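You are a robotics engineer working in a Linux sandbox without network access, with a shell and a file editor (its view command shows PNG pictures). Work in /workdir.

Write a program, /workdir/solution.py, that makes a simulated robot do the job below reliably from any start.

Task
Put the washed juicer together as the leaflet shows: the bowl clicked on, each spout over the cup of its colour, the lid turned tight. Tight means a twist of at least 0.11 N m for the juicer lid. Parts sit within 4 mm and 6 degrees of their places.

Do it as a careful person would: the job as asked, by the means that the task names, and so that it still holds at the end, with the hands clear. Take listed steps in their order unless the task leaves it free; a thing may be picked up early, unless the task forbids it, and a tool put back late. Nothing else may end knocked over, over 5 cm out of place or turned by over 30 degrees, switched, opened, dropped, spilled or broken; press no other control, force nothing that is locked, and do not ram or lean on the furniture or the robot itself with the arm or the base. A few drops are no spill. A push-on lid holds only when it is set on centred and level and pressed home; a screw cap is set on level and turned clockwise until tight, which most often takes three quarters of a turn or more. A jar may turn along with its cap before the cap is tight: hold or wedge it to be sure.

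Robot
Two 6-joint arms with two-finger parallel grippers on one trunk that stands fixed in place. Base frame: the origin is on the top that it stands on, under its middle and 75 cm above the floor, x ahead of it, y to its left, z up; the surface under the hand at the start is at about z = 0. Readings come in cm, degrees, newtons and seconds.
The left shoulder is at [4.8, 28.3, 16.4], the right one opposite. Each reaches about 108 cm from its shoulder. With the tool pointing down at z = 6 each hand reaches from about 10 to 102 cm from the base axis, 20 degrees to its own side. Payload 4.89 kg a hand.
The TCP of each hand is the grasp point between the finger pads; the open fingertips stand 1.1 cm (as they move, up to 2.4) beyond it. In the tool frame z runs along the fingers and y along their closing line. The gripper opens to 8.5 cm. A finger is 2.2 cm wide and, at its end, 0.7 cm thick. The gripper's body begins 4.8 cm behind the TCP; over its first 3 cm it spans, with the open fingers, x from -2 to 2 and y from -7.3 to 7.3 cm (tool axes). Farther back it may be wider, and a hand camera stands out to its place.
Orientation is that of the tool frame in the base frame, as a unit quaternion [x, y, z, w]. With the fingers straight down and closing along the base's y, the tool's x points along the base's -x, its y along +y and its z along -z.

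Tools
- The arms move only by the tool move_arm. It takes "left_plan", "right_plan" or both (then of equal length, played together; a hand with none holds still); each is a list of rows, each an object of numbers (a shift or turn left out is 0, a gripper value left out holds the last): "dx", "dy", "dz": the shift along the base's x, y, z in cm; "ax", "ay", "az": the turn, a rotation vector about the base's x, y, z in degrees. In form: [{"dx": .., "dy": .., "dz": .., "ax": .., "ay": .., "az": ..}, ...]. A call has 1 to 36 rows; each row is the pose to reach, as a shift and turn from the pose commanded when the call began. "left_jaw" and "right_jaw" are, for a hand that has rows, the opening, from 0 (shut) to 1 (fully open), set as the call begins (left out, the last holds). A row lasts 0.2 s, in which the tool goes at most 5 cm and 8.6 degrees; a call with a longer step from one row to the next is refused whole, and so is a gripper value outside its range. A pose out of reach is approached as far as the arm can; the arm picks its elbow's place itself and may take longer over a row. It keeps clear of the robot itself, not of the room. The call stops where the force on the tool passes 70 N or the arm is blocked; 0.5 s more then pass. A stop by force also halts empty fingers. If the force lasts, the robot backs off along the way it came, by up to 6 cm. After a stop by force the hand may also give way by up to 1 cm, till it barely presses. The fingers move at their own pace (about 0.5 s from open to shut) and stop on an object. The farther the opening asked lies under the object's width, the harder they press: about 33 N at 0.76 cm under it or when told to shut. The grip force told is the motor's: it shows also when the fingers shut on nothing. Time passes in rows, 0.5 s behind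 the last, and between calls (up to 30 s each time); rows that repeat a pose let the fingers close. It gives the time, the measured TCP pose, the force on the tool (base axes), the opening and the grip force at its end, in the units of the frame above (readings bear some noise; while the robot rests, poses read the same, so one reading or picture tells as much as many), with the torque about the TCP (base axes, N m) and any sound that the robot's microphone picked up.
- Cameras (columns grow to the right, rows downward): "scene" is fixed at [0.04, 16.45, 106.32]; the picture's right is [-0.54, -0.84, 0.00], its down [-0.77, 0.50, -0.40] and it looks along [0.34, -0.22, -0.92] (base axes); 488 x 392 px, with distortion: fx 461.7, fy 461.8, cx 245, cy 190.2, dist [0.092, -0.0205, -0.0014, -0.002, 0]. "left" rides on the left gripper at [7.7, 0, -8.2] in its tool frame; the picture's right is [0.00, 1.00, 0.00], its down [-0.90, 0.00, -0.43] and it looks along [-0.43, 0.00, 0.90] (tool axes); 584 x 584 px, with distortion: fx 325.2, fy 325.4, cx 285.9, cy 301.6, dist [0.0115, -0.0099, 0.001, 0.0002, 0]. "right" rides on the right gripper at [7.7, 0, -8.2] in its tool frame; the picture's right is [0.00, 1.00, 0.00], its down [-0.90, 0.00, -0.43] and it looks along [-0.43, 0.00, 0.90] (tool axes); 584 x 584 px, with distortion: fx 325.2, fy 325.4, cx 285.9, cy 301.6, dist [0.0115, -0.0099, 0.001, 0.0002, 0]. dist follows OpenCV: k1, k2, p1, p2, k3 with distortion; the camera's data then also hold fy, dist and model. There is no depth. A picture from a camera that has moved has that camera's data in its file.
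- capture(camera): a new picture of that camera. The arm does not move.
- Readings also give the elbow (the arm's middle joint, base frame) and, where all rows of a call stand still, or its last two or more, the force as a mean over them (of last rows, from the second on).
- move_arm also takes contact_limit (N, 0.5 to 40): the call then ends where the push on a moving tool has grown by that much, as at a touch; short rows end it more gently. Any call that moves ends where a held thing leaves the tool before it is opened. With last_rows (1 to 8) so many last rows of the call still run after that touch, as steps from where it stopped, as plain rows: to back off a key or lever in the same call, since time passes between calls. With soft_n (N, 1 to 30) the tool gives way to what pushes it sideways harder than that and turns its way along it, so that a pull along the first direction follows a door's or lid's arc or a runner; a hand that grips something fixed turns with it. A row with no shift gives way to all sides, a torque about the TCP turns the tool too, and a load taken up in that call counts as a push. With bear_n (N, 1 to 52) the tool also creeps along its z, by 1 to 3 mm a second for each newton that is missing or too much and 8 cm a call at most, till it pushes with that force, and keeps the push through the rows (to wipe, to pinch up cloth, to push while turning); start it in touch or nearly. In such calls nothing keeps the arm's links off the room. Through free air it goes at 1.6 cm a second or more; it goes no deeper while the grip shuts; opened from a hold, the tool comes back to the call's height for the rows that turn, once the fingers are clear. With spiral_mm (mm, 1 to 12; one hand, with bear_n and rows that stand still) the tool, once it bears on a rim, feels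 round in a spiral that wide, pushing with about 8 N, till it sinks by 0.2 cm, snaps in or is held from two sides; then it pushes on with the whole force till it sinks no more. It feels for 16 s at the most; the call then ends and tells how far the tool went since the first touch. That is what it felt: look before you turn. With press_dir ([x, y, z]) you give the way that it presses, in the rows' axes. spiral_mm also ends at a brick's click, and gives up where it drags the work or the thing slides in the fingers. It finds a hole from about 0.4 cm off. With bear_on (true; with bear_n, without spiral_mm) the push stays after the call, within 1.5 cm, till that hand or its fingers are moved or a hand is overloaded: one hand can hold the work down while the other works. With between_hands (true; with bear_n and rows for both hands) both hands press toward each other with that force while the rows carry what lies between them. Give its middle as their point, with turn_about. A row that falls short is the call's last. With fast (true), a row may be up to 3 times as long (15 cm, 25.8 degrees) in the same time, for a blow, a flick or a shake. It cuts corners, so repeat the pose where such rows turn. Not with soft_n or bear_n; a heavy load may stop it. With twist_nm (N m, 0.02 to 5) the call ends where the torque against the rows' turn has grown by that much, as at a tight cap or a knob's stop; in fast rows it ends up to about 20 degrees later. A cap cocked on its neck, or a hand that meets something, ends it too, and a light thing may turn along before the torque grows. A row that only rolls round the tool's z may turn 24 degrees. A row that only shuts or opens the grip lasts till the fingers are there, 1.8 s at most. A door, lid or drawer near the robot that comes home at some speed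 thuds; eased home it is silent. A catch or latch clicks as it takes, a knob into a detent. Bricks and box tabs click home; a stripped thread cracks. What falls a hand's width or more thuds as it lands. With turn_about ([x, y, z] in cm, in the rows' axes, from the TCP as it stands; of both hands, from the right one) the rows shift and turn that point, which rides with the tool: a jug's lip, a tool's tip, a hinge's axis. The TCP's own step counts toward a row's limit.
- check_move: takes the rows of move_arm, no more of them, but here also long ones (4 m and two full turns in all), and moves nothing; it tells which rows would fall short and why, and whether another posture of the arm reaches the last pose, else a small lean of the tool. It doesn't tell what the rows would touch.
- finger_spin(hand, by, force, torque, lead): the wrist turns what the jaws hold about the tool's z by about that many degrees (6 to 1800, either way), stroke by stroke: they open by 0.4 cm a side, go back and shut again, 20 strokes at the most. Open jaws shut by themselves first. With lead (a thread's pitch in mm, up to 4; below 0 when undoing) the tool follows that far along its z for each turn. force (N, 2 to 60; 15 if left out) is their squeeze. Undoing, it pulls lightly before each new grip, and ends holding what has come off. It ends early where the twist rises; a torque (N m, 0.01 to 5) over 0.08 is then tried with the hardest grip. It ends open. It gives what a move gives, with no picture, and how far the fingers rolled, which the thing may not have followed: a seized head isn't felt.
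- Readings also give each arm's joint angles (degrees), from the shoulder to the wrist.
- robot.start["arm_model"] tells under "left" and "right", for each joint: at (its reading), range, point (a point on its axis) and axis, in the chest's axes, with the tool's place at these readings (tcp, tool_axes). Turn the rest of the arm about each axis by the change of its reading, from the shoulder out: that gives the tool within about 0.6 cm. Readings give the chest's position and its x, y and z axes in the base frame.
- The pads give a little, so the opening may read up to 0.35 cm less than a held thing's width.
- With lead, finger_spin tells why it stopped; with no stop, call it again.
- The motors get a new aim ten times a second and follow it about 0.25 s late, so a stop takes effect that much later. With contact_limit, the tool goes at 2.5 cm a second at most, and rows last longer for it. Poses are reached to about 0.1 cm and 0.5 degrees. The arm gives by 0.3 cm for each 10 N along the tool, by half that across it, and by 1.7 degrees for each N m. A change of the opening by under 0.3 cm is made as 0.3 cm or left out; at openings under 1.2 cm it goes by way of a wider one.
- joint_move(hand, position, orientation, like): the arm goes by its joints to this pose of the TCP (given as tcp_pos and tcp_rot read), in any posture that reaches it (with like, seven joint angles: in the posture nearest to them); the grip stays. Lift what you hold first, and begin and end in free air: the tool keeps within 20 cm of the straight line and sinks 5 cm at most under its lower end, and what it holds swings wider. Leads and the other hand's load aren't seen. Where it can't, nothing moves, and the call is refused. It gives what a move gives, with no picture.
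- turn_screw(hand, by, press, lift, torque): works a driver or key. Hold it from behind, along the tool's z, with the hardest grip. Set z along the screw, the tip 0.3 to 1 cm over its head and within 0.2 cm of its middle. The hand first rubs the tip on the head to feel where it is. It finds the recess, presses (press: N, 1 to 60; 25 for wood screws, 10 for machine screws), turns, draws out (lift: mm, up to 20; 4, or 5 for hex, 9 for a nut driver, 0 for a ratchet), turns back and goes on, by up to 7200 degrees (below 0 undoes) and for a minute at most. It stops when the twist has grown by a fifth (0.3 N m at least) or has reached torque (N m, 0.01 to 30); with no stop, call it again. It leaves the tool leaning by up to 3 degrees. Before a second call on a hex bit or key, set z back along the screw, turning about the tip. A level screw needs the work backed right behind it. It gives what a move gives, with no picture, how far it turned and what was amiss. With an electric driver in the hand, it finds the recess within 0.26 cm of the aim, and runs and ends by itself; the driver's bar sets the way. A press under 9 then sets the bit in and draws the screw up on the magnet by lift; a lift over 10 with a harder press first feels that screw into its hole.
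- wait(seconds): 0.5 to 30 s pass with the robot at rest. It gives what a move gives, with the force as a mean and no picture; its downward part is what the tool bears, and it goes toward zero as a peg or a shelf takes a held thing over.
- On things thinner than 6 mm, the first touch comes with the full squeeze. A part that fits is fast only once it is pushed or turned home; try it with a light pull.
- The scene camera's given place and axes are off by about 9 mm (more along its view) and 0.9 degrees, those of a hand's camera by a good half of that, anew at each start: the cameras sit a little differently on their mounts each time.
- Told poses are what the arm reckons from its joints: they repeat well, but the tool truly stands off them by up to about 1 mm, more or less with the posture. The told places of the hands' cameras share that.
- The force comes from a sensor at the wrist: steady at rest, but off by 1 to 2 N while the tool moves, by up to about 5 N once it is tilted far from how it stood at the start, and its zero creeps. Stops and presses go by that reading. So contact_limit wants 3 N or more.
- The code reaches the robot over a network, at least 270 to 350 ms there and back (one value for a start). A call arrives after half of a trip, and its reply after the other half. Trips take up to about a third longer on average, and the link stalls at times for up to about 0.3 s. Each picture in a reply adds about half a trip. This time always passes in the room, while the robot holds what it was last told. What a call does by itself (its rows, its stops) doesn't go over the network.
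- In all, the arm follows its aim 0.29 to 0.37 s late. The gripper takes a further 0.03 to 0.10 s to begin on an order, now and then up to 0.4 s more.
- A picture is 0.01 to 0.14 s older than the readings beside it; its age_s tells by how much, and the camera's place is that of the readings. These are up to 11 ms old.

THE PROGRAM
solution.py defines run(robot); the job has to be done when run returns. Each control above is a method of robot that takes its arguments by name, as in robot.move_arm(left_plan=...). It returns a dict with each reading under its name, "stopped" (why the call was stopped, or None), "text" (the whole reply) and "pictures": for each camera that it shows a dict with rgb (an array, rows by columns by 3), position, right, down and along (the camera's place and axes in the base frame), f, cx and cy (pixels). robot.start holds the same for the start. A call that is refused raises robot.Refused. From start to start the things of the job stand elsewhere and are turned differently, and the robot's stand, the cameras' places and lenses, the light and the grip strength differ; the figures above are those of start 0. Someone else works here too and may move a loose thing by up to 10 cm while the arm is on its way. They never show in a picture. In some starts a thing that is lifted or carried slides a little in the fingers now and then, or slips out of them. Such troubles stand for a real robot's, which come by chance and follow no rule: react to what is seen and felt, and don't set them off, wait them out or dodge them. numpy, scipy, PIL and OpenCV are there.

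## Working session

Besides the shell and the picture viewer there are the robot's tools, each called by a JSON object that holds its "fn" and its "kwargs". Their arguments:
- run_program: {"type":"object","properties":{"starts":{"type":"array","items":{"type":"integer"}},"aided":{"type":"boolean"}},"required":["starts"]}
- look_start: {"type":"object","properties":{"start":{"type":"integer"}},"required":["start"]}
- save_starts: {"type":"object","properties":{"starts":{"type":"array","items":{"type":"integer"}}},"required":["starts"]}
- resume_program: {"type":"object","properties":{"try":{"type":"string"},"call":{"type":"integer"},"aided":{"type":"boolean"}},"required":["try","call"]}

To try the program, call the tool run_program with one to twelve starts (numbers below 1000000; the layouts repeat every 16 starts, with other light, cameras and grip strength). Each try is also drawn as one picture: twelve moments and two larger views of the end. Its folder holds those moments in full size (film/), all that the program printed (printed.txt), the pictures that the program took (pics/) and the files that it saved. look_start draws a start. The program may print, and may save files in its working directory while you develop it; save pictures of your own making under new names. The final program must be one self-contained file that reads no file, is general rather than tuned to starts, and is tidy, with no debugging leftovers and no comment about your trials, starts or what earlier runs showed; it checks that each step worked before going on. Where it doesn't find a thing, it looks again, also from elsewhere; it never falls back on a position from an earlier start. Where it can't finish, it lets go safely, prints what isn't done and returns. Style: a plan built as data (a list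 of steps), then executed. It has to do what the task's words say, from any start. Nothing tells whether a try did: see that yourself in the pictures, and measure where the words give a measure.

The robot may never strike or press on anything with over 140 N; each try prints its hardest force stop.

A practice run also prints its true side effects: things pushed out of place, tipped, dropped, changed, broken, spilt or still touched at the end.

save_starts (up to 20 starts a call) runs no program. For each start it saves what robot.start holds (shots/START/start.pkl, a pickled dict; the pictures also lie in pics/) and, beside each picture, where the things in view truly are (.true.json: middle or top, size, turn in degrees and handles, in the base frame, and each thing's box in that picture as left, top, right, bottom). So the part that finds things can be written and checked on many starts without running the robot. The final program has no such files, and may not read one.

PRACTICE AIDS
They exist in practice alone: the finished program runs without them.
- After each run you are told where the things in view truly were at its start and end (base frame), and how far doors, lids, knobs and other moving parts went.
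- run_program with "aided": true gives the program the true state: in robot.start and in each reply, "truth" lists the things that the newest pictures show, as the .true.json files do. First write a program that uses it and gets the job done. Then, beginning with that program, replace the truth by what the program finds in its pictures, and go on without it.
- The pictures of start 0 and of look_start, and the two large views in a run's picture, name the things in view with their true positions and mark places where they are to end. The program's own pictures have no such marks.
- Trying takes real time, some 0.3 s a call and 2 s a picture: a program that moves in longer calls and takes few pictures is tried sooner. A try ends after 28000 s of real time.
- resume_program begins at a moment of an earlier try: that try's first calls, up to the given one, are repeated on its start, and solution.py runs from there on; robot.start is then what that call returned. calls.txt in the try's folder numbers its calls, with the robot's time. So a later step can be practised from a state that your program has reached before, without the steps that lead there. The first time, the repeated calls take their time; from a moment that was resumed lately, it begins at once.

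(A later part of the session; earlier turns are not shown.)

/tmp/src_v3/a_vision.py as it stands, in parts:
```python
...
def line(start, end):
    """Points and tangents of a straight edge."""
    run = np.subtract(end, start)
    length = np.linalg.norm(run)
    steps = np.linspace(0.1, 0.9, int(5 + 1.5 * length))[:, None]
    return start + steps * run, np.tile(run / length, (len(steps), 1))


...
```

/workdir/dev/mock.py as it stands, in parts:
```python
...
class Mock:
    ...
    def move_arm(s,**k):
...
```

{"fn": "resume_program", "kwargs": {"try": "037_start154", "call": 259}}

```text
start 154: the program ran to its end; ended at 497 s after 1 calls; force stops 0; side effects: juicer lid is still touched; picture: runs/038_start154/film.png
truly, at the start (base frame, cm): juicer base middle [32.0, 14.0, 5.5], turned -10.0 degrees; juice cup middle [27.9, -12.6, 3.4], turned 112.0 degrees; pulp cup middle [45.7, -30.3, 3.4], turned -90.0 degrees; juice sieve middle [36.5, -28.8, 1.4], turned -90.0 degrees; hopper middle [22.7, 42.3, 2.1], turned 115.0 degrees; strainer basket middle [25.3, -28.7, 4.1], turned -90.0 degrees; auger middle [32.3, 29.9, 4.1], turned -90.0 degrees; pusher middle [23.3, 31.4, 4.4], turned -90.0 degrees; juicing bowl middle [43.3, 37.3, 4.2], turned -90.0 degrees; juicer lid middle [42.9, -16.0, 4.2], turned -90.0 degrees; square bowl middle [54.5, 62.0, 17.1], turned -78.0 degrees; square bowl middle [54.0, 75.1, 17.2], turned -96.0 degrees; wire rack middle [59.6, 69.3, 8.6], turned -90.0 degrees; square bowl middle [63.5, 74.7, 17.1], turned -81.0 degrees; teal tray middle [34.8, 37.4, 0.6], turned -90.0 degrees; square bowl middle [64.0, 39.6, 2.2], turned -89.0 degrees
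truly, at the end (base frame, cm): juicer base middle [32.0, 14.0, 5.5], turned -10.0 degrees; juice cup middle [41.6, 12.4, 3.7], turned 116.0 degrees; pulp cup middle [22.4, 15.8, 3.7], turned -92.0 degrees; juice sieve middle [41.7, 12.4, 6.8], turned -85.0 degrees; hopper middle [22.7, 42.3, 2.1], turned 115.0 degrees; strainer basket middle [32.1, 14.0, 13.1], turned -85.0 degrees; auger middle [31.9, 14.1, 13.1], turned -81.0 degrees; pusher middle [23.3, 31.4, 4.4], turned -90.0 degrees; juicing bowl middle [32.0, 14.0, 11.8], turned -11.0 degrees; juicer lid middle [32.0, 14.0, 18.5], turned 100.0 degrees; teal tray middle [34.8, 37.4, 0.6], turned -90.0 degrees; square bowl middle [54.5, 62.0, 17.1], turned -78.0 degrees; blue tray middle [34.7, -21.8, 0.6], turned -90.0 degrees; square bowl middle [54.0, 75.1, 17.2], turned -96.0 degrees
left torque [0.03, 0.03, -0.01] force [0.4, -0.2, -0.6] width 3.81
right torque [0.02, -0.03, 0.85] force [0.7, 1.9, 6.1] width 4.35
at rest [0.05, -0.03, 0.86] [0.6, 1.6, 6.1]
```

```bash
cd /workdir; cat > solution.py <<'E'
def run(robot):
    for i in range(10):
        reply = robot.move_arm(right_plan=[{'az': -0.75 * k} for k in (1, 2, 3, 4)], bear_n=6)
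        sounds = [line for line in reply['text'].splitlines() if 'sound' in line.lower() or 'hear' in line.lower()]
        print(i, reply['right_torque'], reply['right_force'], reply['right_grip_force'], reply['stopped'], sounds)
E
```

```text
(no output)
```

{"fn": "resume_program", "kwargs": {"try": "037_start154", "call": 259}}

```text
start 154: the program ran to its end; ended at 513 s after 10 calls; force stops 0; side effects: juicer lid is still touched; picture: runs/039_start154/film.png
truly, at the start (base frame, cm): juicer base middle [32.0, 14.0, 5.5], turned -10.0 degrees; juice cup middle [27.9, -12.6, 3.4], turned 112.0 degrees; pulp cup middle [45.7, -30.3, 3.4], turned -90.0 degrees; juice sieve middle [36.5, -28.8, 1.4], turned -90.0 degrees; hopper middle [22.7, 42.3, 2.1], turned 115.0 degrees; strainer basket middle [25.3, -28.7, 4.1], turned -90.0 degrees; auger middle [32.3, 29.9, 4.1], turned -90.0 degrees; pusher middle [23.3, 31.4, 4.4], turned -90.0 degrees; juicing bowl middle [43.3, 37.3, 4.2], turned -90.0 degrees; juicer lid middle [42.9, -16.0, 4.2], turned -90.0 degrees; square bowl middle [54.5, 62.0, 17.1], turned -78.0 degrees; square bowl middle [54.0, 75.1, 17.2], turned -96.0 degrees; wire rack middle [59.6, 69.3, 8.6], turned -90.0 degrees; square bowl middle [63.5, 74.7, 17.1], turned -81.0 degrees; teal tray middle [34.8, 37.4, 0.6], turned -90.0 degrees; square bowl middle [64.0, 39.6, 2.2], turned -89.0 degrees
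truly, at the end (base frame, cm): juicer base middle [32.0, 14.0, 5.5], turned -11.0 degrees; juice cup middle [41.7, 12.3, 3.7], turned 115.0 degrees; pulp cup middle [22.5, 15.8, 3.7], turned -92.0 degrees; juice sieve middle [41.7, 12.3, 6.8], turned -85.0 degrees; hopper middle [22.7, 42.3, 2.1], turned 115.0 degrees; strainer basket middle [32.1, 14.0, 13.1], turned -85.0 degrees; pusher middle [23.3, 31.4, 4.4], turned -90.0 degrees; juicing bowl middle [32.1, 14.0, 11.8], turned -11.0 degrees; juicer lid middle [32.0, 14.0, 18.5], turned 99.0 degrees; teal tray middle [34.8, 37.4, 0.6], turned -90.0 degrees; square bowl middle [54.5, 62.0, 17.1], turned -78.0 degrees; blue tray middle [34.7, -21.8, 0.6], turned -90.0 degrees; square bowl middle [54.0, 75.1, 17.2], turned -96.0 degrees
0 [-0.12, 0.1, 0.92] [1.2, 0.5, 6.5] 29.4 None []
1 [-0.12, 0.01, 0.73] [1.4, -1.9, 4.3] 29.9 None []
2 [-0.02, 0.01, 0.54] [-0.6, -2.2, 6.7] 29.7 None []
3 [-0.13, 0.04, 0.6] [-1.3, -0.7, 6.9] 29.9 None []
4 [-0.12, 0.07, 0.6] [-0.9, -1.2, 6.9] 29.8 None []
5 [-0.1, 0.04, 0.54] [0.8, 2.3, 4.1] 29.4 None []
6 [-0.11, 0.15, 0.4] [-0.7, -2.4, 7.6] 29.8 None []
7 [-0.13, 0.03, 0.37] [0.5, 3.7, 6.4] 29.7 None []
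8 [0.13, -0.12, 0.36] [0.3, 6.8, 2.9] 29.6 None []
9 [0.09, 0.0, 1.04] [0.6, 0.4, 5.8] 30.1 None []
```

```bash
cd /workdir; cp /tmp/final_v3.py solution.py; cmp solution.py runs/037_start154/solution.py && echo restored; python3 -m py_compile solution.py && grep -n -E "truth|open\(|note\(|pickle|imwrite|\.save\(" solution.py
```

```text
restored
```

{"fn": "run_program", "kwargs": {"starts": [164,165,166,167,168,169,170,171,172,173,174,175]}}

```text
start 164: the program ran to its end; ended at 538 s after 291 calls; force stops 0; side effects: none; picture: runs/040_start164/film.png
truly, at the start (base frame, cm): juicer base middle [42.5, -2.9, 5.5], turned -11.0 degrees; juice cup middle [31.6, -25.2, 3.4], turned 79.0 degrees; pulp cup middle [45.1, -44.1, 3.4], turned -92.0 degrees; juice sieve middle [36.4, -41.3, 1.4], turned -26.0 degrees; hopper middle [27.1, 32.0, 2.1], turned -113.0 degrees; strainer basket middle [24.8, -41.8, 4.1], turned -92.0 degrees; auger middle [32.3, 14.9, 4.1], turned -90.0 degrees; pusher middle [23.3, 16.4, 4.4], turned -90.0 degrees; juicing bowl middle [43.3, 22.3, 4.2], turned -90.0 degrees; juicer lid middle [42.8, -29.7, 4.2], turned -92.0 degrees; square bowl middle [53.3, 46.7, 17.1], turned -79.0 degrees; square bowl middle [62.1, 26.3, 2.2], turned -108.0 degrees; juicer leaflet middle [61.8, -36.6, 13.3], turned -90.0 degrees; teal tray middle [34.8, 22.4, 0.6], turned -90.0 degrees; wire rack middle [58.6, 53.8, 8.6], turned -91.0 degrees; square bowl middle [53.2, 59.7, 17.2], turned -97.0 degrees
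truly, at the end (base frame, cm): juicer base middle [42.5, -2.9, 5.5], turned -11.0 degrees; juice cup middle [52.2, -4.8, 3.7], turned 84.0 degrees; pulp cup middle [33.0, -1.1, 3.7], turned -97.0 degrees; juice sieve middle [52.2, -4.8, 6.8], turned -21.0 degrees; hopper middle [42.5, -2.9, 22.5], turned -107.0 degrees; pusher middle [42.4, -3.0, 21.4], turned -78.0 degrees; juicing bowl middle [42.6, -2.9, 11.8], turned -10.0 degrees; juicer lid middle [42.5, -2.9, 18.5], turned 93.0 degrees; square bowl middle [53.3, 46.7, 17.1], turned -79.0 degrees; square bowl middle [53.2, 59.7, 17.2], turned -97.0 degrees; blue tray middle [34.4, -35.3, 0.6], turned -92.0 degrees; wire rack middle [58.6, 53.8, 8.6], turned -91.0 degrees; square bowl middle [62.7, 59.2, 17.1], turned -83.0 degrees; juicer leaflet middle [61.8, -36.6, 13.3], turned -90.0 degrees; teal tray middle [34.8, 22.4, 0.6], turned -90.0 degrees
The juicer is put together.

start 165: the program ran to its end; ended at 562 s after 296 calls; force stops 0; side effects: none; picture: runs/040_start165/film.png
truly, at the start (base frame, cm): juicer base middle [27.7, 8.9, 5.5], turned 177.0 degrees; juice cup middle [19.3, -3.7, 3.0], turned 175.0 degrees; pulp cup middle [41.4, -26.8, 3.4], turned -116.0 degrees; juice sieve middle [31.6, -27.6, 1.4], turned -90.0 degrees; hopper middle [24.7, 44.3, 2.1], turned 1.0 degrees; strainer basket middle [20.4, -27.4, 4.1], turned -90.0 degrees; auger middle [27.3, 29.9, 4.1], turned -90.0 degrees; pusher middle [18.3, 31.4, 4.4], turned -90.0 degrees; juicing bowl middle [38.3, 37.3, 4.2], turned -90.0 degrees; juicer lid middle [38.1, -14.8, 4.2], turned -90.0 degrees; square bowl middle [47.6, 61.9, 17.1], turned -79.0 degrees; teal tray middle [29.8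, 37.4, 0.6], turned -90.0 degrees; juicer leaflet middle [56.6, -22.3, 13.3], turned -90.0 degrees; square bowl middle [57.4, 39.4, 2.2], turned -114.0 degrees; wire rack middle [52.8, 69.0, 8.6], turned -91.0 degrees; square bowl middle [47.4, 74.9, 17.2], turned -97.0 degrees
truly, at the end (base frame, cm): juicer base middle [27.7, 8.9, 5.5], turned 177.0 degrees; juice cup middle [18.0, 9.5, 3.7], turned 97.0 degrees; pulp cup middle [37.5, 8.4, 3.7], turned -120.0 degrees; juice sieve middle [18.0, 9.5, 6.8], turned -94.0 degrees; hopper middle [27.7, 9.0, 22.5], turned -6.0 degrees; pusher middle [27.8, 9.0, 21.4], turned -64.0 degrees; juicing bowl middle [27.7, 8.9, 11.8], turned 177.0 degrees; juicer lid middle [27.7, 8.9, 18.5], turned 86.0 degrees; teal tray middle [29.8, 37.4, 0.6], turned -90.0 degrees; juicer leaflet middle [56.6, -22.3, 13.3], turned -90.0 degrees; blue tray middle [29.8, -20.6, 0.6], turned -90.0 degrees; square bowl middle [47.4, 74.9, 17.2], turned -97.0 degrees; wire rack middle [52.8, 69.0, 8.6], turned -91.0 degrees; square bowl middle [57.4, 39.4, 2.2], turned -114.0 degrees
Trouble: the juice cup is not where it was.
The juicer is put together.

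start 166: the program ran to its end; ended at 539 s after 283 calls; force stops 0; side effects: none; picture: runs/040_start166/film.png
truly, at the start (base frame, cm): juicer base middle [38.2, 12.3, 5.5], turned 162.0 degrees; juice cup middle [26.9, -3.5, 3.0], turned 74.0 degrees; pulp cup middle [40.8, -29.1, 3.4], turned -90.0 degrees; juice sieve middle [32.6, -28.4, 1.4], turned 76.0 degrees; hopper middle [22.5, 46.2, 2.1], turned 76.0 degrees; strainer basket middle [20.4, -27.4, 4.1], turned -90.0 degrees; auger middle [27.3, 29.9, 4.1], turned -90.0 degrees; pusher middle [18.3, 31.4, 4.4], turned -90.0 degrees; juicing bowl middle [39.3, 44.5, 4.2], turned -10.0 degrees; juicer lid middle [38.1, -14.8, 4.2], turned -90.0 degrees; teal tray middle [29.8, 37.4, 0.6], turned -90.0 degrees; juicer leaflet middle [56.8, -21.6, 13.3], turned -90.0 degrees; square bowl middle [49.7, 62.7, 17.1], turned -78.0 degrees; blue tray middle [29.8, -20.6, 0.6], turned -90.0 degrees; square bowl middle [58.6, 44.2, 2.2], turned -107.0 degrees
truly, at the end (base frame, cm): juicer base middle [38.2, 12.3, 5.5], turned 162.0 degrees; juice cup middle [28.9, 15.3, 3.7], turned 71.0 degrees; pulp cup middle [47.6, 9.2, 3.7], turned -97.0 degrees; juice sieve middle [28.9, 15.3, 6.8], turned 72.0 degrees; hopper middle [38.2, 12.3, 22.5], turned 70.0 degrees; pusher middle [38.3, 12.3, 21.4], turned -65.0 degrees; juicing bowl middle [38.1, 12.3, 11.8], turned 163.0 degrees; juicer lid middle [38.2, 12.3, 18.5], turned 87.0 degrees; square bowl middle [49.7, 62.7, 17.1], turned -78.0 degrees; teal tray middle [29.8, 37.4, 0.6], turned -90.0 degrees; juicer leaflet middle [56.8, -21.6, 13.3], turned -90.0 degrees; blue tray middle [29.8, -20.6, 0.6], turned -90.0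 degrees; square bowl middle [58.6, 44.2, 2.2], turned -107.0 degrees; wire rack middle [54.8, 69.9, 8.6], turned -90.0 degrees
The juicer is put together.

start 167: the program ran to its end; ended at 548 s after 292 calls; force stops 0; side effects: none; picture: runs/040_start167/film.png
truly, at the start (base frame, cm): juicer base middle [33.7, 3.5, 5.5], turned -159.0 degrees; juice cup middle [29.9, -18.6, 3.4], turned -53.0 degrees; pulp cup middle [45.8, -34.1, 3.4], turned -90.0 degrees; juice sieve middle [36.6, -32.6, 1.4], turned -90.0 degrees; hopper middle [25.8, 39.2, 2.1], turned -90.0 degrees; strainer basket middle [25.4, -32.4, 4.1], turned -90.0 degrees; auger middle [32.3, 24.9, 4.1], turned -90.0 degrees; pusher middle [23.3, 26.4, 4.4], turned -90.0 degrees; juicing bowl middle [43.3, 32.3, 4.2], turned -90.0 degrees; juicer lid middle [43.1, -19.8, 4.2], turned -90.0 degrees; square bowl middle [52.8, 58.4, 17.1], turned -79.0 degrees; square bowl middle [52.5, 71.4, 17.2], turned -97.0 degrees; wire rack middle [58.0, 65.5, 8.6], turned -91.0 degrees; square bowl middle [62.0, 70.9, 17.1], turned -82.0 degrees; teal tray middle [34.8, 32.4, 0.6], turned -90.0 degrees; square bowl middle [63.9, 40.2, 2.2], turned -109.0 degrees
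truly, at the end (base frame, cm): juicer base middle [33.7, 3.5, 5.5], turned -159.0 degrees; juice cup middle [24.5, 0.0, 3.7], turned -48.0 degrees; pulp cup middle [42.8, 7.1, 3.7], turned -84.0 degrees; juice sieve middle [24.6, 0.0, 6.8], turned -84.0 degrees; hopper middle [33.7, 3.5, 22.5], turned -130.0 degrees; pusher middle [33.7, 3.5, 21.4], turned -84.0 degrees; juicing bowl middle [33.7, 3.5, 11.8], turned -159.0 degrees; juicer lid middle [33.7, 3.5, 18.5], turned 97.0 degrees; teal tray middle [34.8, 32.4, 0.6], turned -90.0 degrees; blue tray middle [34.7, -25.6, 0.6], turned -90.0 degrees; juicer leaflet middle [61.5, -30.0, 13.3], turned -90.0 degrees; wire rack middle [58.0, 65.5, 8.6], turned -91.0 degrees
Trouble: the lid is not where it was.
The juicer is put together.

start 168: the program ran to its end; ended at 565 s after 292 calls; force stops 0; side effects: none; picture: runs/040_start168/film.png
truly, at the start (base frame, cm): juicer base middle [39.5, -6.2, 5.5], turned -93.0 degrees; juice cup middle [28.5, -30.3, 3.4], turned 126.0 degrees; pulp cup middle [45.8, -44.1, 3.4], turned -90.0 degrees; juice sieve middle [36.6, -42.6, 1.4], turned -90.0 degrees; hopper middle [30.0, 32.1, 2.1], turned -67.0 degrees; strainer basket middle [25.4, -42.4, 4.1], turned -90.0 degrees; auger middle [32.3, 14.9, 4.1], turned -90.0 degrees; pusher middle [23.3, 16.4, 4.4], turned -90.0 degrees; juicing bowl middle [45.4, 22.3, 4.2], turned 100.0 degrees; juicer lid middle [43.1, -29.8, 4.2], turned -90.0 degrees; square bowl middle [53.6, 47.2, 17.1], turned -75.0 degrees; juicer leaflet middle [61.8, -36.6, 13.3], turned -90.0 degrees; square bowl middle [62.7, 28.2, 2.2], turned -129.0 degrees; wire rack middle [58.3, 54.7, 8.6], turned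 -87.0 degrees; square bowl middle [62.0, 60.3, 17.1], turned -78.0 degrees; teal tray middle [34.8, 22.4, 0.6], turned -90.0 degrees
truly, at the end (base frame, cm): juicer base middle [39.5, -6.2, 5.5], turned -93.0 degrees; juice cup middle [38.9, -15.9, 3.7], turned -161.0 degrees; pulp cup middle [40.0, 3.7, 3.7], turned -18.0 degrees; juice sieve middle [38.9, -15.9, 6.8], turned -33.0 degrees; hopper middle [39.5, -6.2, 22.5], turned -75.0 degrees; pusher middle [39.5, -6.2, 21.4], turned -93.0 degrees; juicing bowl middle [39.4, -6.2, 11.8], turned -93.0 degrees; juicer lid middle [39.5, -6.2, 18.5], turned 87.0 degrees; square bowl middle [53.6, 47.2, 17.1], turned -75.0 degrees; blue tray middle [34.8, -35.6, 0.6], turned -90.0 degrees; wire rack middle [58.3, 54.7, 8.6], turned -87.0 degrees; juicer leaflet middle [61.8, -36.6, 13.3], turned -90.0 degrees; teal tray middle [34.8, 22.4, 0.6], turned -90.0 degrees
Trouble: the strainer basket is not where it was.
The juicer is put together.

start 169: the program ran to its end; ended at 571 s after 292 calls; force stops 0; side effects: none; picture: runs/040_start169/film.png
truly, at the start (base frame, cm): juicer base middle [38.3, 3.3, 5.5], turned 90.0 degrees; juice cup middle [31.2, -18.1, 3.4], turned 95.0 degrees; pulp cup middle [47.1, -32.1, 3.4], turned 86.0 degrees; juice sieve middle [36.4, -32.4, 1.4], turned -91.0 degrees; hopper middle [25.7, 38.7, 2.1], turned -85.0 degrees; strainer basket middle [23.9, -28.3, 4.1], turned -80.0 degrees; auger middle [33.3, 25.0, 4.1], turned -85.0 degrees; pusher middle [24.2, 25.7, 4.4], turned -85.0 degrees; juicing bowl middle [46.3, 39.4, 4.2], turned 3.0 degrees; juicer lid middle [43.2, -19.8, 4.2], turned -91.0 degrees; square bowl middle [54.6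, 58.2, 17.1], turned -78.0 degrees; square bowl middle [54.1, 71.2, 17.2], turned -96.0 degrees; juicer leaflet middle [61.8, -26.6, 13.3], turned -90.0 degrees; wire rack middle [59.6, 65.4, 8.6], turned -90.0 degrees; teal tray middle [35.2, 32.7, 0.6], turned -85.0 degrees; square bowl middle [63.7, 40.3, 2.2], turned -84.0 degrees
truly, at the end (base frame, cm): juicer base middle [38.3, 3.3, 5.5], turned 90.0 degrees; juice cup middle [38.4, 13.2, 3.7], turned 170.0 degrees; pulp cup middle [38.2, -6.4, 3.7], turned 160.0 degrees; juice sieve middle [38.4, 13.3, 6.8], turned -30.0 degrees; hopper middle [38.3, 3.3, 22.5], turned -132.0 degrees; pusher middle [38.2, 3.3, 21.4], turned -86.0 degrees; juicing bowl middle [38.3, 3.3, 11.8], turned 89.0 degrees; juicer lid middle [38.3, 3.3, 18.5], turned 85.0 degrees; square bowl middle [54.6, 58.2, 17.1], turned -78.0 degrees; teal tray middle [35.2, 32.7, 0.6], turned -85.0 degrees; blue tray middle [34.7, -25.4, 0.6], turned -91.0 degrees; juicer leaflet middle [61.8, -26.6, 13.3], turned -90.0 degrees; wire rack middle [59.6, 65.4, 8.6], turned -90.0 degrees
Trouble: the sieve is not where it was.
The juicer is put together.

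start 170: the program ran to its end; ended at 590 s after 305 calls; force stops 0; side effects: none; picture: runs/040_start170/film.png
truly, at the start (base frame, cm): juicer base middle [32.0, 14.0, 5.5], turned -10.0 degrees; juice cup middle [27.9, -12.6, 3.4], turned 112.0 degrees; pulp cup middle [45.7, -30.3, 3.4], turned -90.0 degrees; juice sieve middle [36.5, -28.8, 1.4], turned -90.0 degrees; strainer basket middle [25.3, -28.7, 4.1], turned -90.0 degrees; auger middle [32.3, 29.9, 4.1], turned -90.0 degrees; pusher middle [23.3, 31.4, 4.4], turned -90.0 degrees; juicing bowl middle [43.3, 37.4, 4.2], turned -90.0 degrees; juicer lid middle [42.9, -16.0, 4.2], turned -90.0 degrees; square bowl middle [54.5, 62.0, 17.1], turned -78.0 degrees; square bowl middle [54.0, 75.1, 17.2], turned -96.0 degrees; wire rack middle [59.5, 69.3, 8.6], turned -90.0 degrees; square bowl middle [63.5, 74.7, 17.1], turned -81.0 degrees; square bowl middle [64.0, 39.6, 2.2], turned -89.0 degrees; teal tray middle [34.8, 37.4, 0.6], turned -90.0 degrees; blue tray middle [34.7, -21.8, 0.6], turned -90.0 degrees
truly, at the end (base frame, cm): juicer base middle [32.0, 14.0, 5.5], turned -10.0 degrees; juice cup middle [41.6, 12.2, 3.7], turned 112.0 degrees; pulp cup middle [22.4, 15.8, 3.7], turned -85.0 degrees; juice sieve middle [41.6, 12.2, 6.8], turned -86.0 degrees; hopper middle [32.0, 14.1, 22.5], turned 109.0 degrees; pusher middle [32.0, 14.1, 21.4], turned -70.0 degrees; juicing bowl middle [32.0, 14.0, 11.8], turned -11.0 degrees; juicer lid middle [32.0, 14.0, 18.5], turned 95.0 degrees; square bowl middle [54.5, 62.0, 17.1], turned -78.0 degrees; teal tray middle [34.8, 37.4, 0.6], turned -90.0 degrees; blue tray middle [34.7, -21.8, 0.6], turned -90.0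 degrees; juicer leaflet middle [61.9, -23.5, 13.3], turned -90.0 degrees; square bowl middle [54.0, 75.1, 17.2], turned -96.0 degrees
Trouble: the lid is not where it was.
The juicer is put together.

start 171: the program ran to its end; ended at 556 s after 292 calls; force stops 0; side effects: none; picture: runs/040_start171/film.png
truly, at the start (base frame, cm): juicer base middle [35.2, -5.9, 5.5], turned -20.0 degrees; juice cup middle [31.4, -26.9, 3.4], turned 33.0 degrees; pulp cup middle [45.8, -44.1, 3.4], turned -90.0 degrees; juice sieve middle [36.6, -42.6, 1.4], turned -90.0 degrees; hopper middle [30.0, 28.2, 2.1], turned 46.0 degrees; strainer basket middle [24.7, -38.6, 4.1], turned -1.0 degrees; auger middle [31.4, 15.5, 4.1], turned -94.0 degrees; pusher middle [22.5, 17.6, 4.4], turned -94.0 degrees; juicing bowl middle [43.5, 23.4, 4.2], turned 90.0 degrees; juicer lid middle [43.1, -29.8, 4.2], turned -90.0 degrees; square bowl middle [47.4, 48.3, 17.1], turned -78.0 degrees; wire rack middle [52.5, 55.5, 8.6], turned -90.0 degrees; square bowl middle [56.5, 61.0, 17.1], turned -81.0 degrees; square bowl middle [61.9, 26.5, 2.2], turned -100.0 degrees; juicer leaflet middle [61.8, -36.6, 13.3], turned -90.0 degrees; teal tray middle [34.4, 22.8, 0.6], turned -94.0 degrees
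truly, at the end (base frame, cm): juicer base middle [35.2, -5.9, 5.5], turned -20.0 degrees; juice cup middle [44.4, -9.4, 3.7], turned 27.0 degrees; pulp cup middle [26.0, -2.5, 3.7], turned -96.0 degrees; juice sieve middle [44.4, -9.3, 6.8], turned -95.0 degrees; hopper middle [35.2, -5.9, 22.5], turned 39.0 degrees; pusher middle [35.2, -5.9, 21.4], turned -100.0 degrees; juicing bowl middle [35.2, -5.9, 11.8], turned -20.0 degrees; juicer lid middle [35.2, -5.9, 18.5], turned 84.0 degrees; square bowl middle [47.4, 48.3, 17.1], turned -78.0 degrees; wire rack middle [52.5, 55.5, 8.6], turned -90.0 degrees; blue tray middle [34.8, -35.6, 0.6], turned -90.0 degrees; juicer leaflet middle [61.8, -36.6, 13.3], turned -90.0 degrees; teal tray middle [34.4, 22.8, 0.6], turned -94.0 degrees
Trouble: the hopper is not where it was.
The juicer is put together.

start 172: the program ran to its end; ended at 553 s after 296 calls; force stops 0; side effects: none; picture: runs/040_start172/film.png
truly, at the start (base frame, cm): juicer base middle [31.2, 7.7, 5.5], turned -5.0 degrees; juice cup middle [19.2, -20.1, 3.4], turned 137.0 degrees; pulp cup middle [40.5, -34.0, 3.4], turned -90.0 degrees; juice sieve middle [31.3, -32.4, 1.4], turned -90.0 degrees; hopper middle [25.2, 40.7, 2.1], turned -67.0 degrees; strainer basket middle [18.4, -30.9, 4.1], turned 87.0 degrees; auger middle [27.3, 24.9, 4.1], turned -90.0 degrees; pusher middle [18.3, 26.4, 4.4], turned -90.0 degrees; juicing bowl middle [38.3, 32.3, 4.2], turned -90.0 degrees; juicer lid middle [36.3, -20.3, 4.2], turned -90.0 degrees; square bowl middle [48.9, 56.8, 17.1], turned -80.0 degrees; wire rack middle [54.2, 63.8, 8.6], turned -92.0 degrees; square bowl middle [48.8, 69.8, 17.2], turned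 -98.0 degrees; square bowl middle [58.3, 69.2, 17.1], turned -83.0 degrees; square bowl middle [58.8, 39.3, 2.2], turned -71.0 degrees; teal tray middle [29.8, 32.4, 0.6], turned -90.0 degrees
truly, at the end (base frame, cm): juicer base middle [31.2, 7.7, 5.5], turned -5.0 degrees; juice cup middle [40.9, 6.8, 3.7], turned 87.0 degrees; pulp cup middle [21.4, 8.7, 3.7], turned -96.0 degrees; juice sieve middle [40.9, 6.8, 6.8], turned -96.0 degrees; hopper middle [31.2, 7.8, 22.5], turned -135.0 degrees; pusher middle [31.3, 7.8, 21.4], turned -66.0 degrees; juicing bowl middle [31.2, 7.7, 11.8], turned -6.0 degrees; juicer lid middle [31.2, 7.7, 18.5], turned 85.0 degrees; square bowl middle [48.9, 56.8, 17.1], turned -80.0 degrees; teal tray middle [29.8, 32.4, 0.6], turned -90.0 degrees; square bowl middle [48.8, 69.8, 17.2], turned -98.0 degrees; juicer leaflet middle [56.8, -26.6, 13.3], turned -90.0 degrees; wire rack middle [54.2, 63.8, 8.6], turned -92.0 degrees; blue tray middle [29.5, -25.4, 0.6], turned -90.0 degrees; square bowl middle [58.3, 69.2, 17.1], turned -83.0 degrees; square bowl middle [58.8, 39.3, 2.2], turned -71.0 degrees
The juicer is put together.

start 173: the program ran to its end; ended at 528 s after 280 calls; force stops 0; side effects: none; picture: runs/040_start173/film.png
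truly, at the start (base frame, cm): juicer base middle [33.9, -2.2, 5.5], turned -33.0 degrees; juice cup middle [22.3, -21.1, 3.4], turned 116.0 degrees; pulp cup middle [44.0, -40.2, 3.4], turned 97.0 degrees; juice sieve middle [36.6, -37.6, 1.4], turned -90.0 degrees; hopper middle [28.0, 33.8, 2.1], turned -137.0 degrees; strainer basket middle [23.6, -38.1, 4.1], turned -94.0 degrees; auger middle [32.3, 19.9, 4.1], turned -90.0 degrees; pusher middle [23.3, 21.4, 4.4], turned -90.0 degrees; juicing bowl middle [43.3, 27.4, 4.2], turned -90.0 degrees; juicer lid middle [43.1, -24.8, 4.2], turned -90.0 degrees; square bowl middle [52.9, 51.4, 17.1], turned -77.0 degrees; square bowl middle [62.7, 32.5, 2.2], turned -84.0 degrees; wire rack middle [57.9, 58.7, 8.6], turned -89.0 degrees; square bowl middle [61.7, 64.2, 17.1], turned -80.0 degrees; square bowl middle [52.2, 64.4, 17.2], turned -95.0 degrees; juicer leaflet middle [61.8, -31.6, 13.3], turned -90.0 degrees
truly, at the end (base frame, cm): juicer base middle [33.9, -2.2, 5.5], turned -33.0 degrees; juice cup middle [42.2, -7.4, 3.7], turned 97.0 degrees; pulp cup middle [25.8, 3.2, 3.7], turned 80.0 degrees; juice sieve middle [42.1, -7.4, 6.8], turned -93.0 degrees; hopper middle [34.0, -2.3, 22.5], turned -139.0 degrees; pusher middle [33.9, -2.1, 21.4], turned -93.0 degrees; juicing bowl middle [34.0, -2.3, 11.8], turned -34.0 degrees; juicer lid middle [33.9, -2.2, 18.5], turned 87.0 degrees; square bowl middle [52.9, 51.4, 17.1], turned -77.0 degrees; square bowl middle [52.2, 64.4, 17.2], turned -95.0 degrees; blue tray middle [34.8, -30.6, 0.6], turned -90.0 degrees; teal tray middle [34.8, 27.4, 0.6], turned -90.0 degrees; wire rack middle [57.9, 58.7, 8.6], turned -89.0 degrees; juicer leaflet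 middle [61.8, -31.6, 13.3], turned -90.0 degrees; square bowl middle [61.7, 64.2, 17.1], turned -80.0 degrees
The juicer is put together.

start 174: the program ran to its end; ended at 546 s after 293 calls; force stops 0; side effects: none; picture: runs/040_start174/film.png
truly, at the start (base frame, cm): juicer base middle [35.2, -2.7, 5.5], turned 2.0 degrees; juice cup middle [29.4, -21.2, 3.4], turned 43.0 degrees; pulp cup middle [45.8, -34.1, 3.4], turned -90.0 degrees; juice sieve middle [36.6, -32.6, 1.4], turned -90.0 degrees; strainer basket middle [25.4, -32.4, 4.1], turned -90.0 degrees; auger middle [32.3, 24.9, 4.1], turned -90.0 degrees; pusher middle [23.3, 26.4, 4.4], turned -90.0 degrees; juicing bowl middle [43.3, 32.3, 4.2], turned -90.0 degrees; juicer lid middle [43.1, -19.8, 4.2], turned -90.0 degrees; square bowl middle [47.3, 57.1, 17.1], turned -72.0 degrees; wire rack middle [51.6, 64.9, 8.6], turned -84.0 degrees; square bowl middle [54.9, 70.7, 17.1], turned -75.0 degrees; square bowl middle [65.9, 40.4, 2.2], turned -89.0 degrees; square bowl middle [45.4, 70.0, 17.2], turned -90.0 degrees; juicer leaflet middle [61.8, -26.6, 13.3], turned -90.0 degrees; teal tray middle [34.8, 32.4, 0.6], turned -90.0 degrees
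truly, at the end (base frame, cm): juicer base middle [35.2, -2.7, 5.5], turned 2.0 degrees; juice cup middle [45.0, -2.4, 3.7], turned 30.0 degrees; pulp cup middle [25.4, -3.1, 3.7], turned -88.0 degrees; juice sieve middle [45.0, -2.4, 6.8], turned -88.0 degrees; hopper middle [35.1, -2.7, 22.5], turned -86.0 degrees; pusher middle [35.1, -2.7, 21.4], turned -87.0 degrees; juicing bowl middle [35.2, -2.7, 11.8], turned 2.0 degrees; juicer lid middle [35.2, -2.7, 18.5], turned 93.0 degrees; teal tray middle [34.8, 32.4, 0.6], turned -90.0 degrees; wire rack middle [51.6, 64.9, 8.6], turned -84.0 degrees; blue tray middle [34.8, -25.6, 0.6], turned -90.0 degrees; juicer leaflet middle [61.8, -26.6, 13.3], turned -90.0 degrees
The juicer is put together.

start 175: the program ran to its end; ended at 573 s after 306 calls; force stops 0; side effects: none; picture: runs/040_start175/film.png
truly, at the start (base frame, cm): juicer base middle [25.7, 0.8, 5.5], turned 179.0 degrees; juice cup middle [25.8, -16.4, 3.4], turned 40.0 degrees; pulp cup middle [40.8, -34.1, 3.4], turned -90.0 degrees; juice sieve middle [31.6, -32.6, 1.4], turned -90.0 degrees; hopper middle [23.6, 37.9, 2.1], turned -89.0 degrees; strainer basket middle [19.8, -34.2, 4.1], turned 13.0 degrees; auger middle [27.1, 25.4, 4.1], turned -90.0 degrees; pusher middle [18.1, 27.0, 4.4], turned -90.0 degrees; juicing bowl middle [39.5, 38.2, 4.2], turned 15.0 degrees; juicer lid middle [38.1, -19.8, 4.2], turned -90.0 degrees; square bowl middle [47.7, 58.0, 17.1], turned -75.0 degrees; square bowl middle [46.6, 71.0, 17.2], turned -93.0 degrees; wire rack middle [52.5, 65.4, 8.6], turned -88.0 degrees; square bowl middle [56.1, 71.1, 17.1], turned -79.0 degrees; square bowl middle [60.3, 39.0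, 2.2], turned -86.0 degrees; teal tray middle [29.7, 32.9, 0.6], turned -90.0 degrees
truly, at the end (base frame, cm): juicer base middle [25.7, 0.8, 5.5], turned 179.0 degrees; juice cup middle [16.0, 1.1, 3.7], turned 39.0 degrees; pulp cup middle [35.5, 0.7, 3.7], turned -91.0 degrees; juice sieve middle [15.9, 1.1, 6.8], turned -91.0 degrees; hopper middle [25.8, 0.9, 22.5], turned -63.0 degrees; pusher middle [25.8, 1.0, 21.4], turned -47.0 degrees; juicing bowl middle [25.7, 0.8, 11.8], turned 178.0 degrees; juicer lid middle [25.7, 0.8, 18.5], turned 89.0 degrees; square bowl middle [47.7, 58.0, 17.1], turned -75.0 degrees; teal tray middle [29.7, 32.9, 0.6], turned -90.0 degrees; square bowl middle [46.6, 71.0, 17.2], turned -93.0 degrees; juicer leaflet middle [56.8, -26.2, 13.3], turned -91.0 degrees; blue tray middle [29.8, -25.6, 0.6], turned -90.0 degrees; wire rack middle [52.5, 65.4, 8.6], turned -88.0 degrees; square bowl middle [56.1, 71.1, 17.1], turned -79.0 degrees; square bowl middle [60.3, 39.0, 2.2], turned -86.0 degrees
The juicer is put together.
```

```bash
cd /workdir; cmp solution.py runs/040_start175/solution.py && echo "final file = tried file"; grep -n -E "^(PULP_CUP|JUICE_CUP|JUICE_SIEVE) =" solution.py; python3 - <<'E'
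import numpy as np
# start: base xy, base yaw, juice, pulp, sieve, hopper, pusher, bowl, bowl yaw, lid
D={164:((42.5,-2.9),-11,(52.2,-4.8),(33.0,-1.1),(52.2,-4.8),(42.5,-2.9),(42.4,-3.0),(42.6,-2.9),-10,(42.5,-2.9)),
165:((27.7,8.9),177,(18,9.5),(37.5,8.4),(18,9.5),(27.7,9),(27.8,9),(27.7,8.9),177,(27.7,8.9)),
166:((38.2,12.3),162,(28.9,15.3),(47.6,9.2),(28.9,15.3),(38.2,12.3),(38.3,12.3),(38.1,12.3),163,(38.2,12.3)),
167:((33.7,3.5),-159,(24.5,0),(42.8,7.1),(24.6,0),(33.7,3.5),(33.7,3.5),(33.7,3.5),-159,(33.7,3.5)),
168:((39.5,-6.2),-93,(38.9,-15.9),(40,3.7),(38.9,-15.9),(39.5,-6.2),(39.5,-6.2),(39.4,-6.2),-93,(39.5,-6.2)),
169:((38.3,3.3),90,(38.4,13.2),(38.2,-6.4),(38.4,13.3),(38.3,3.3),(38.2,3.3),(38.3,3.3),89,(38.3,3.3)),
170:((32,14),-10,(41.6,12.2),(22.4,15.8),(41.6,12.2),(32,14.1),(32,14.1),(32,14),-11,(32,14)),
171:((35.2,-5.9),-20,(44.4,-9.4),(26,-2.5),(44.4,-9.3),(35.2,-5.9),(35.2,-5.9),(35.2,-5.9),-20,(35.2,-5.9)),
172:((31.2,7.7),-5,(40.9,6.8),(21.4,8.7),(40.9,6.8),(31.2,7.8),(31.3,7.8),(31.2,7.7),-6,(31.2,7.7)),
173:((33.9,-2.2),-33,(42.2,-7.4),(25.8,3.2),(42.1,-7.4),(34,-2.3),(33.9,-2.1),(34,-2.3),-34,(33.9,-2.2)),
174:((35.2,-2.7),2,(45,-2.4),(25.4,-3.1),(45,-2.4),(35.1,-2.7),(35.1,-2.7),(35.2,-2.7),2,(35.2,-2.7)),
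175:((25.7,.8),179,(16,1.1),(35.5,.7),(15.9,1.1),(25.8,.9),(25.8,1),(25.7,.8),178,(25.7,.8))}
for s,(b,y,j,p,sv,h,pu,bo,by,l) in D.items():
    b=np.array(b);d=9.8*np.array([np.cos(np.radians(y)),np.sin(np.radians(y))])
    e=[np.linalg.norm(np.array(a)-t) for a,t in((j,b+d),(p,b-d),(sv,b+d),(h,b),(pu,b),(bo,b),(l,b))]
    print(s,'worst offset mm',round(10*max(e),1),'bowl turn',by-y)
E
```

```text
final file = tried file
654:PULP_CUP = Part('pulp cup', CUP, z=0.7, mouth=4.5, width=5.77, depth=2.2, opening=7.6, x=-RING_X, lean=30)
655:JUICE_CUP = Part('juice cup', CUP, z=0.7, mouth=4.5, width=5.77, depth=2.2, opening=7.6, x=RING_X, lean=30, orange=True)
656:JUICE_SIEVE = Part('sieve', SIEVE, z=5.8, mouth=6.7, width=5.89, depth=1.0, opening=7.6, x=RING_X, on=JUICE_CUP,
164 worst offset mm 1.4 bowl turn 1
165 worst offset mm 1.4 bowl turn 0
166 worst offset mm 1.1 bowl turn 1
167 worst offset mm 1.0 bowl turn 0
168 worst offset mm 1.2 bowl turn 0
169 worst offset mm 2.2 bowl turn -1
170 worst offset mm 1.1 bowl turn -1
171 worst offset mm 1.5 bowl turn 0
172 worst offset mm 1.5 bowl turn -1
173 worst offset mm 1.6 bowl turn -1
174 worst offset mm 1.0 bowl turn 0
175 worst offset mm 2.2 bowl turn -1
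```

View /workdir/runs/040_start175/film.png

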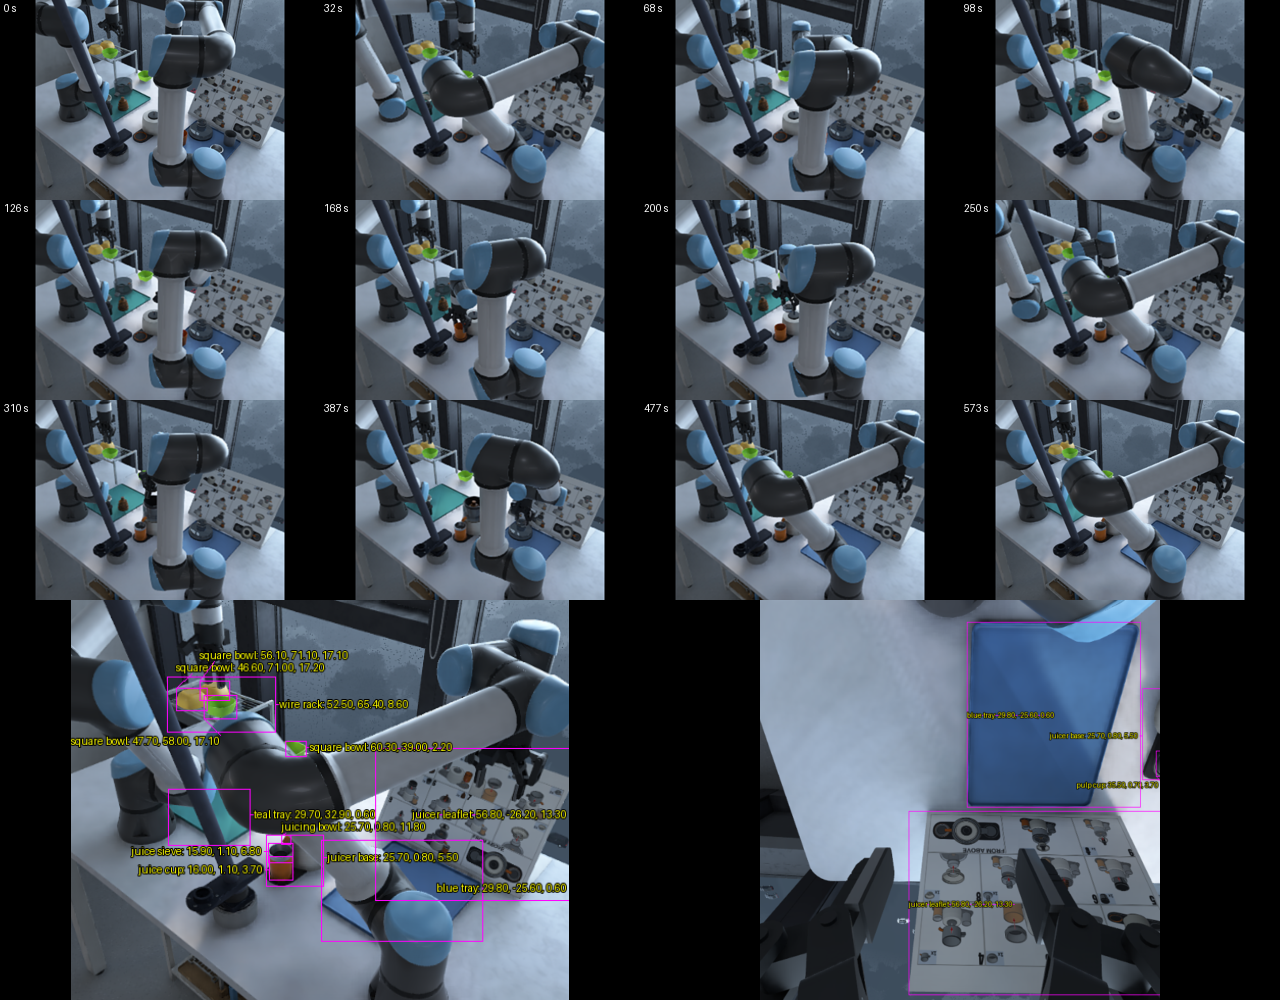

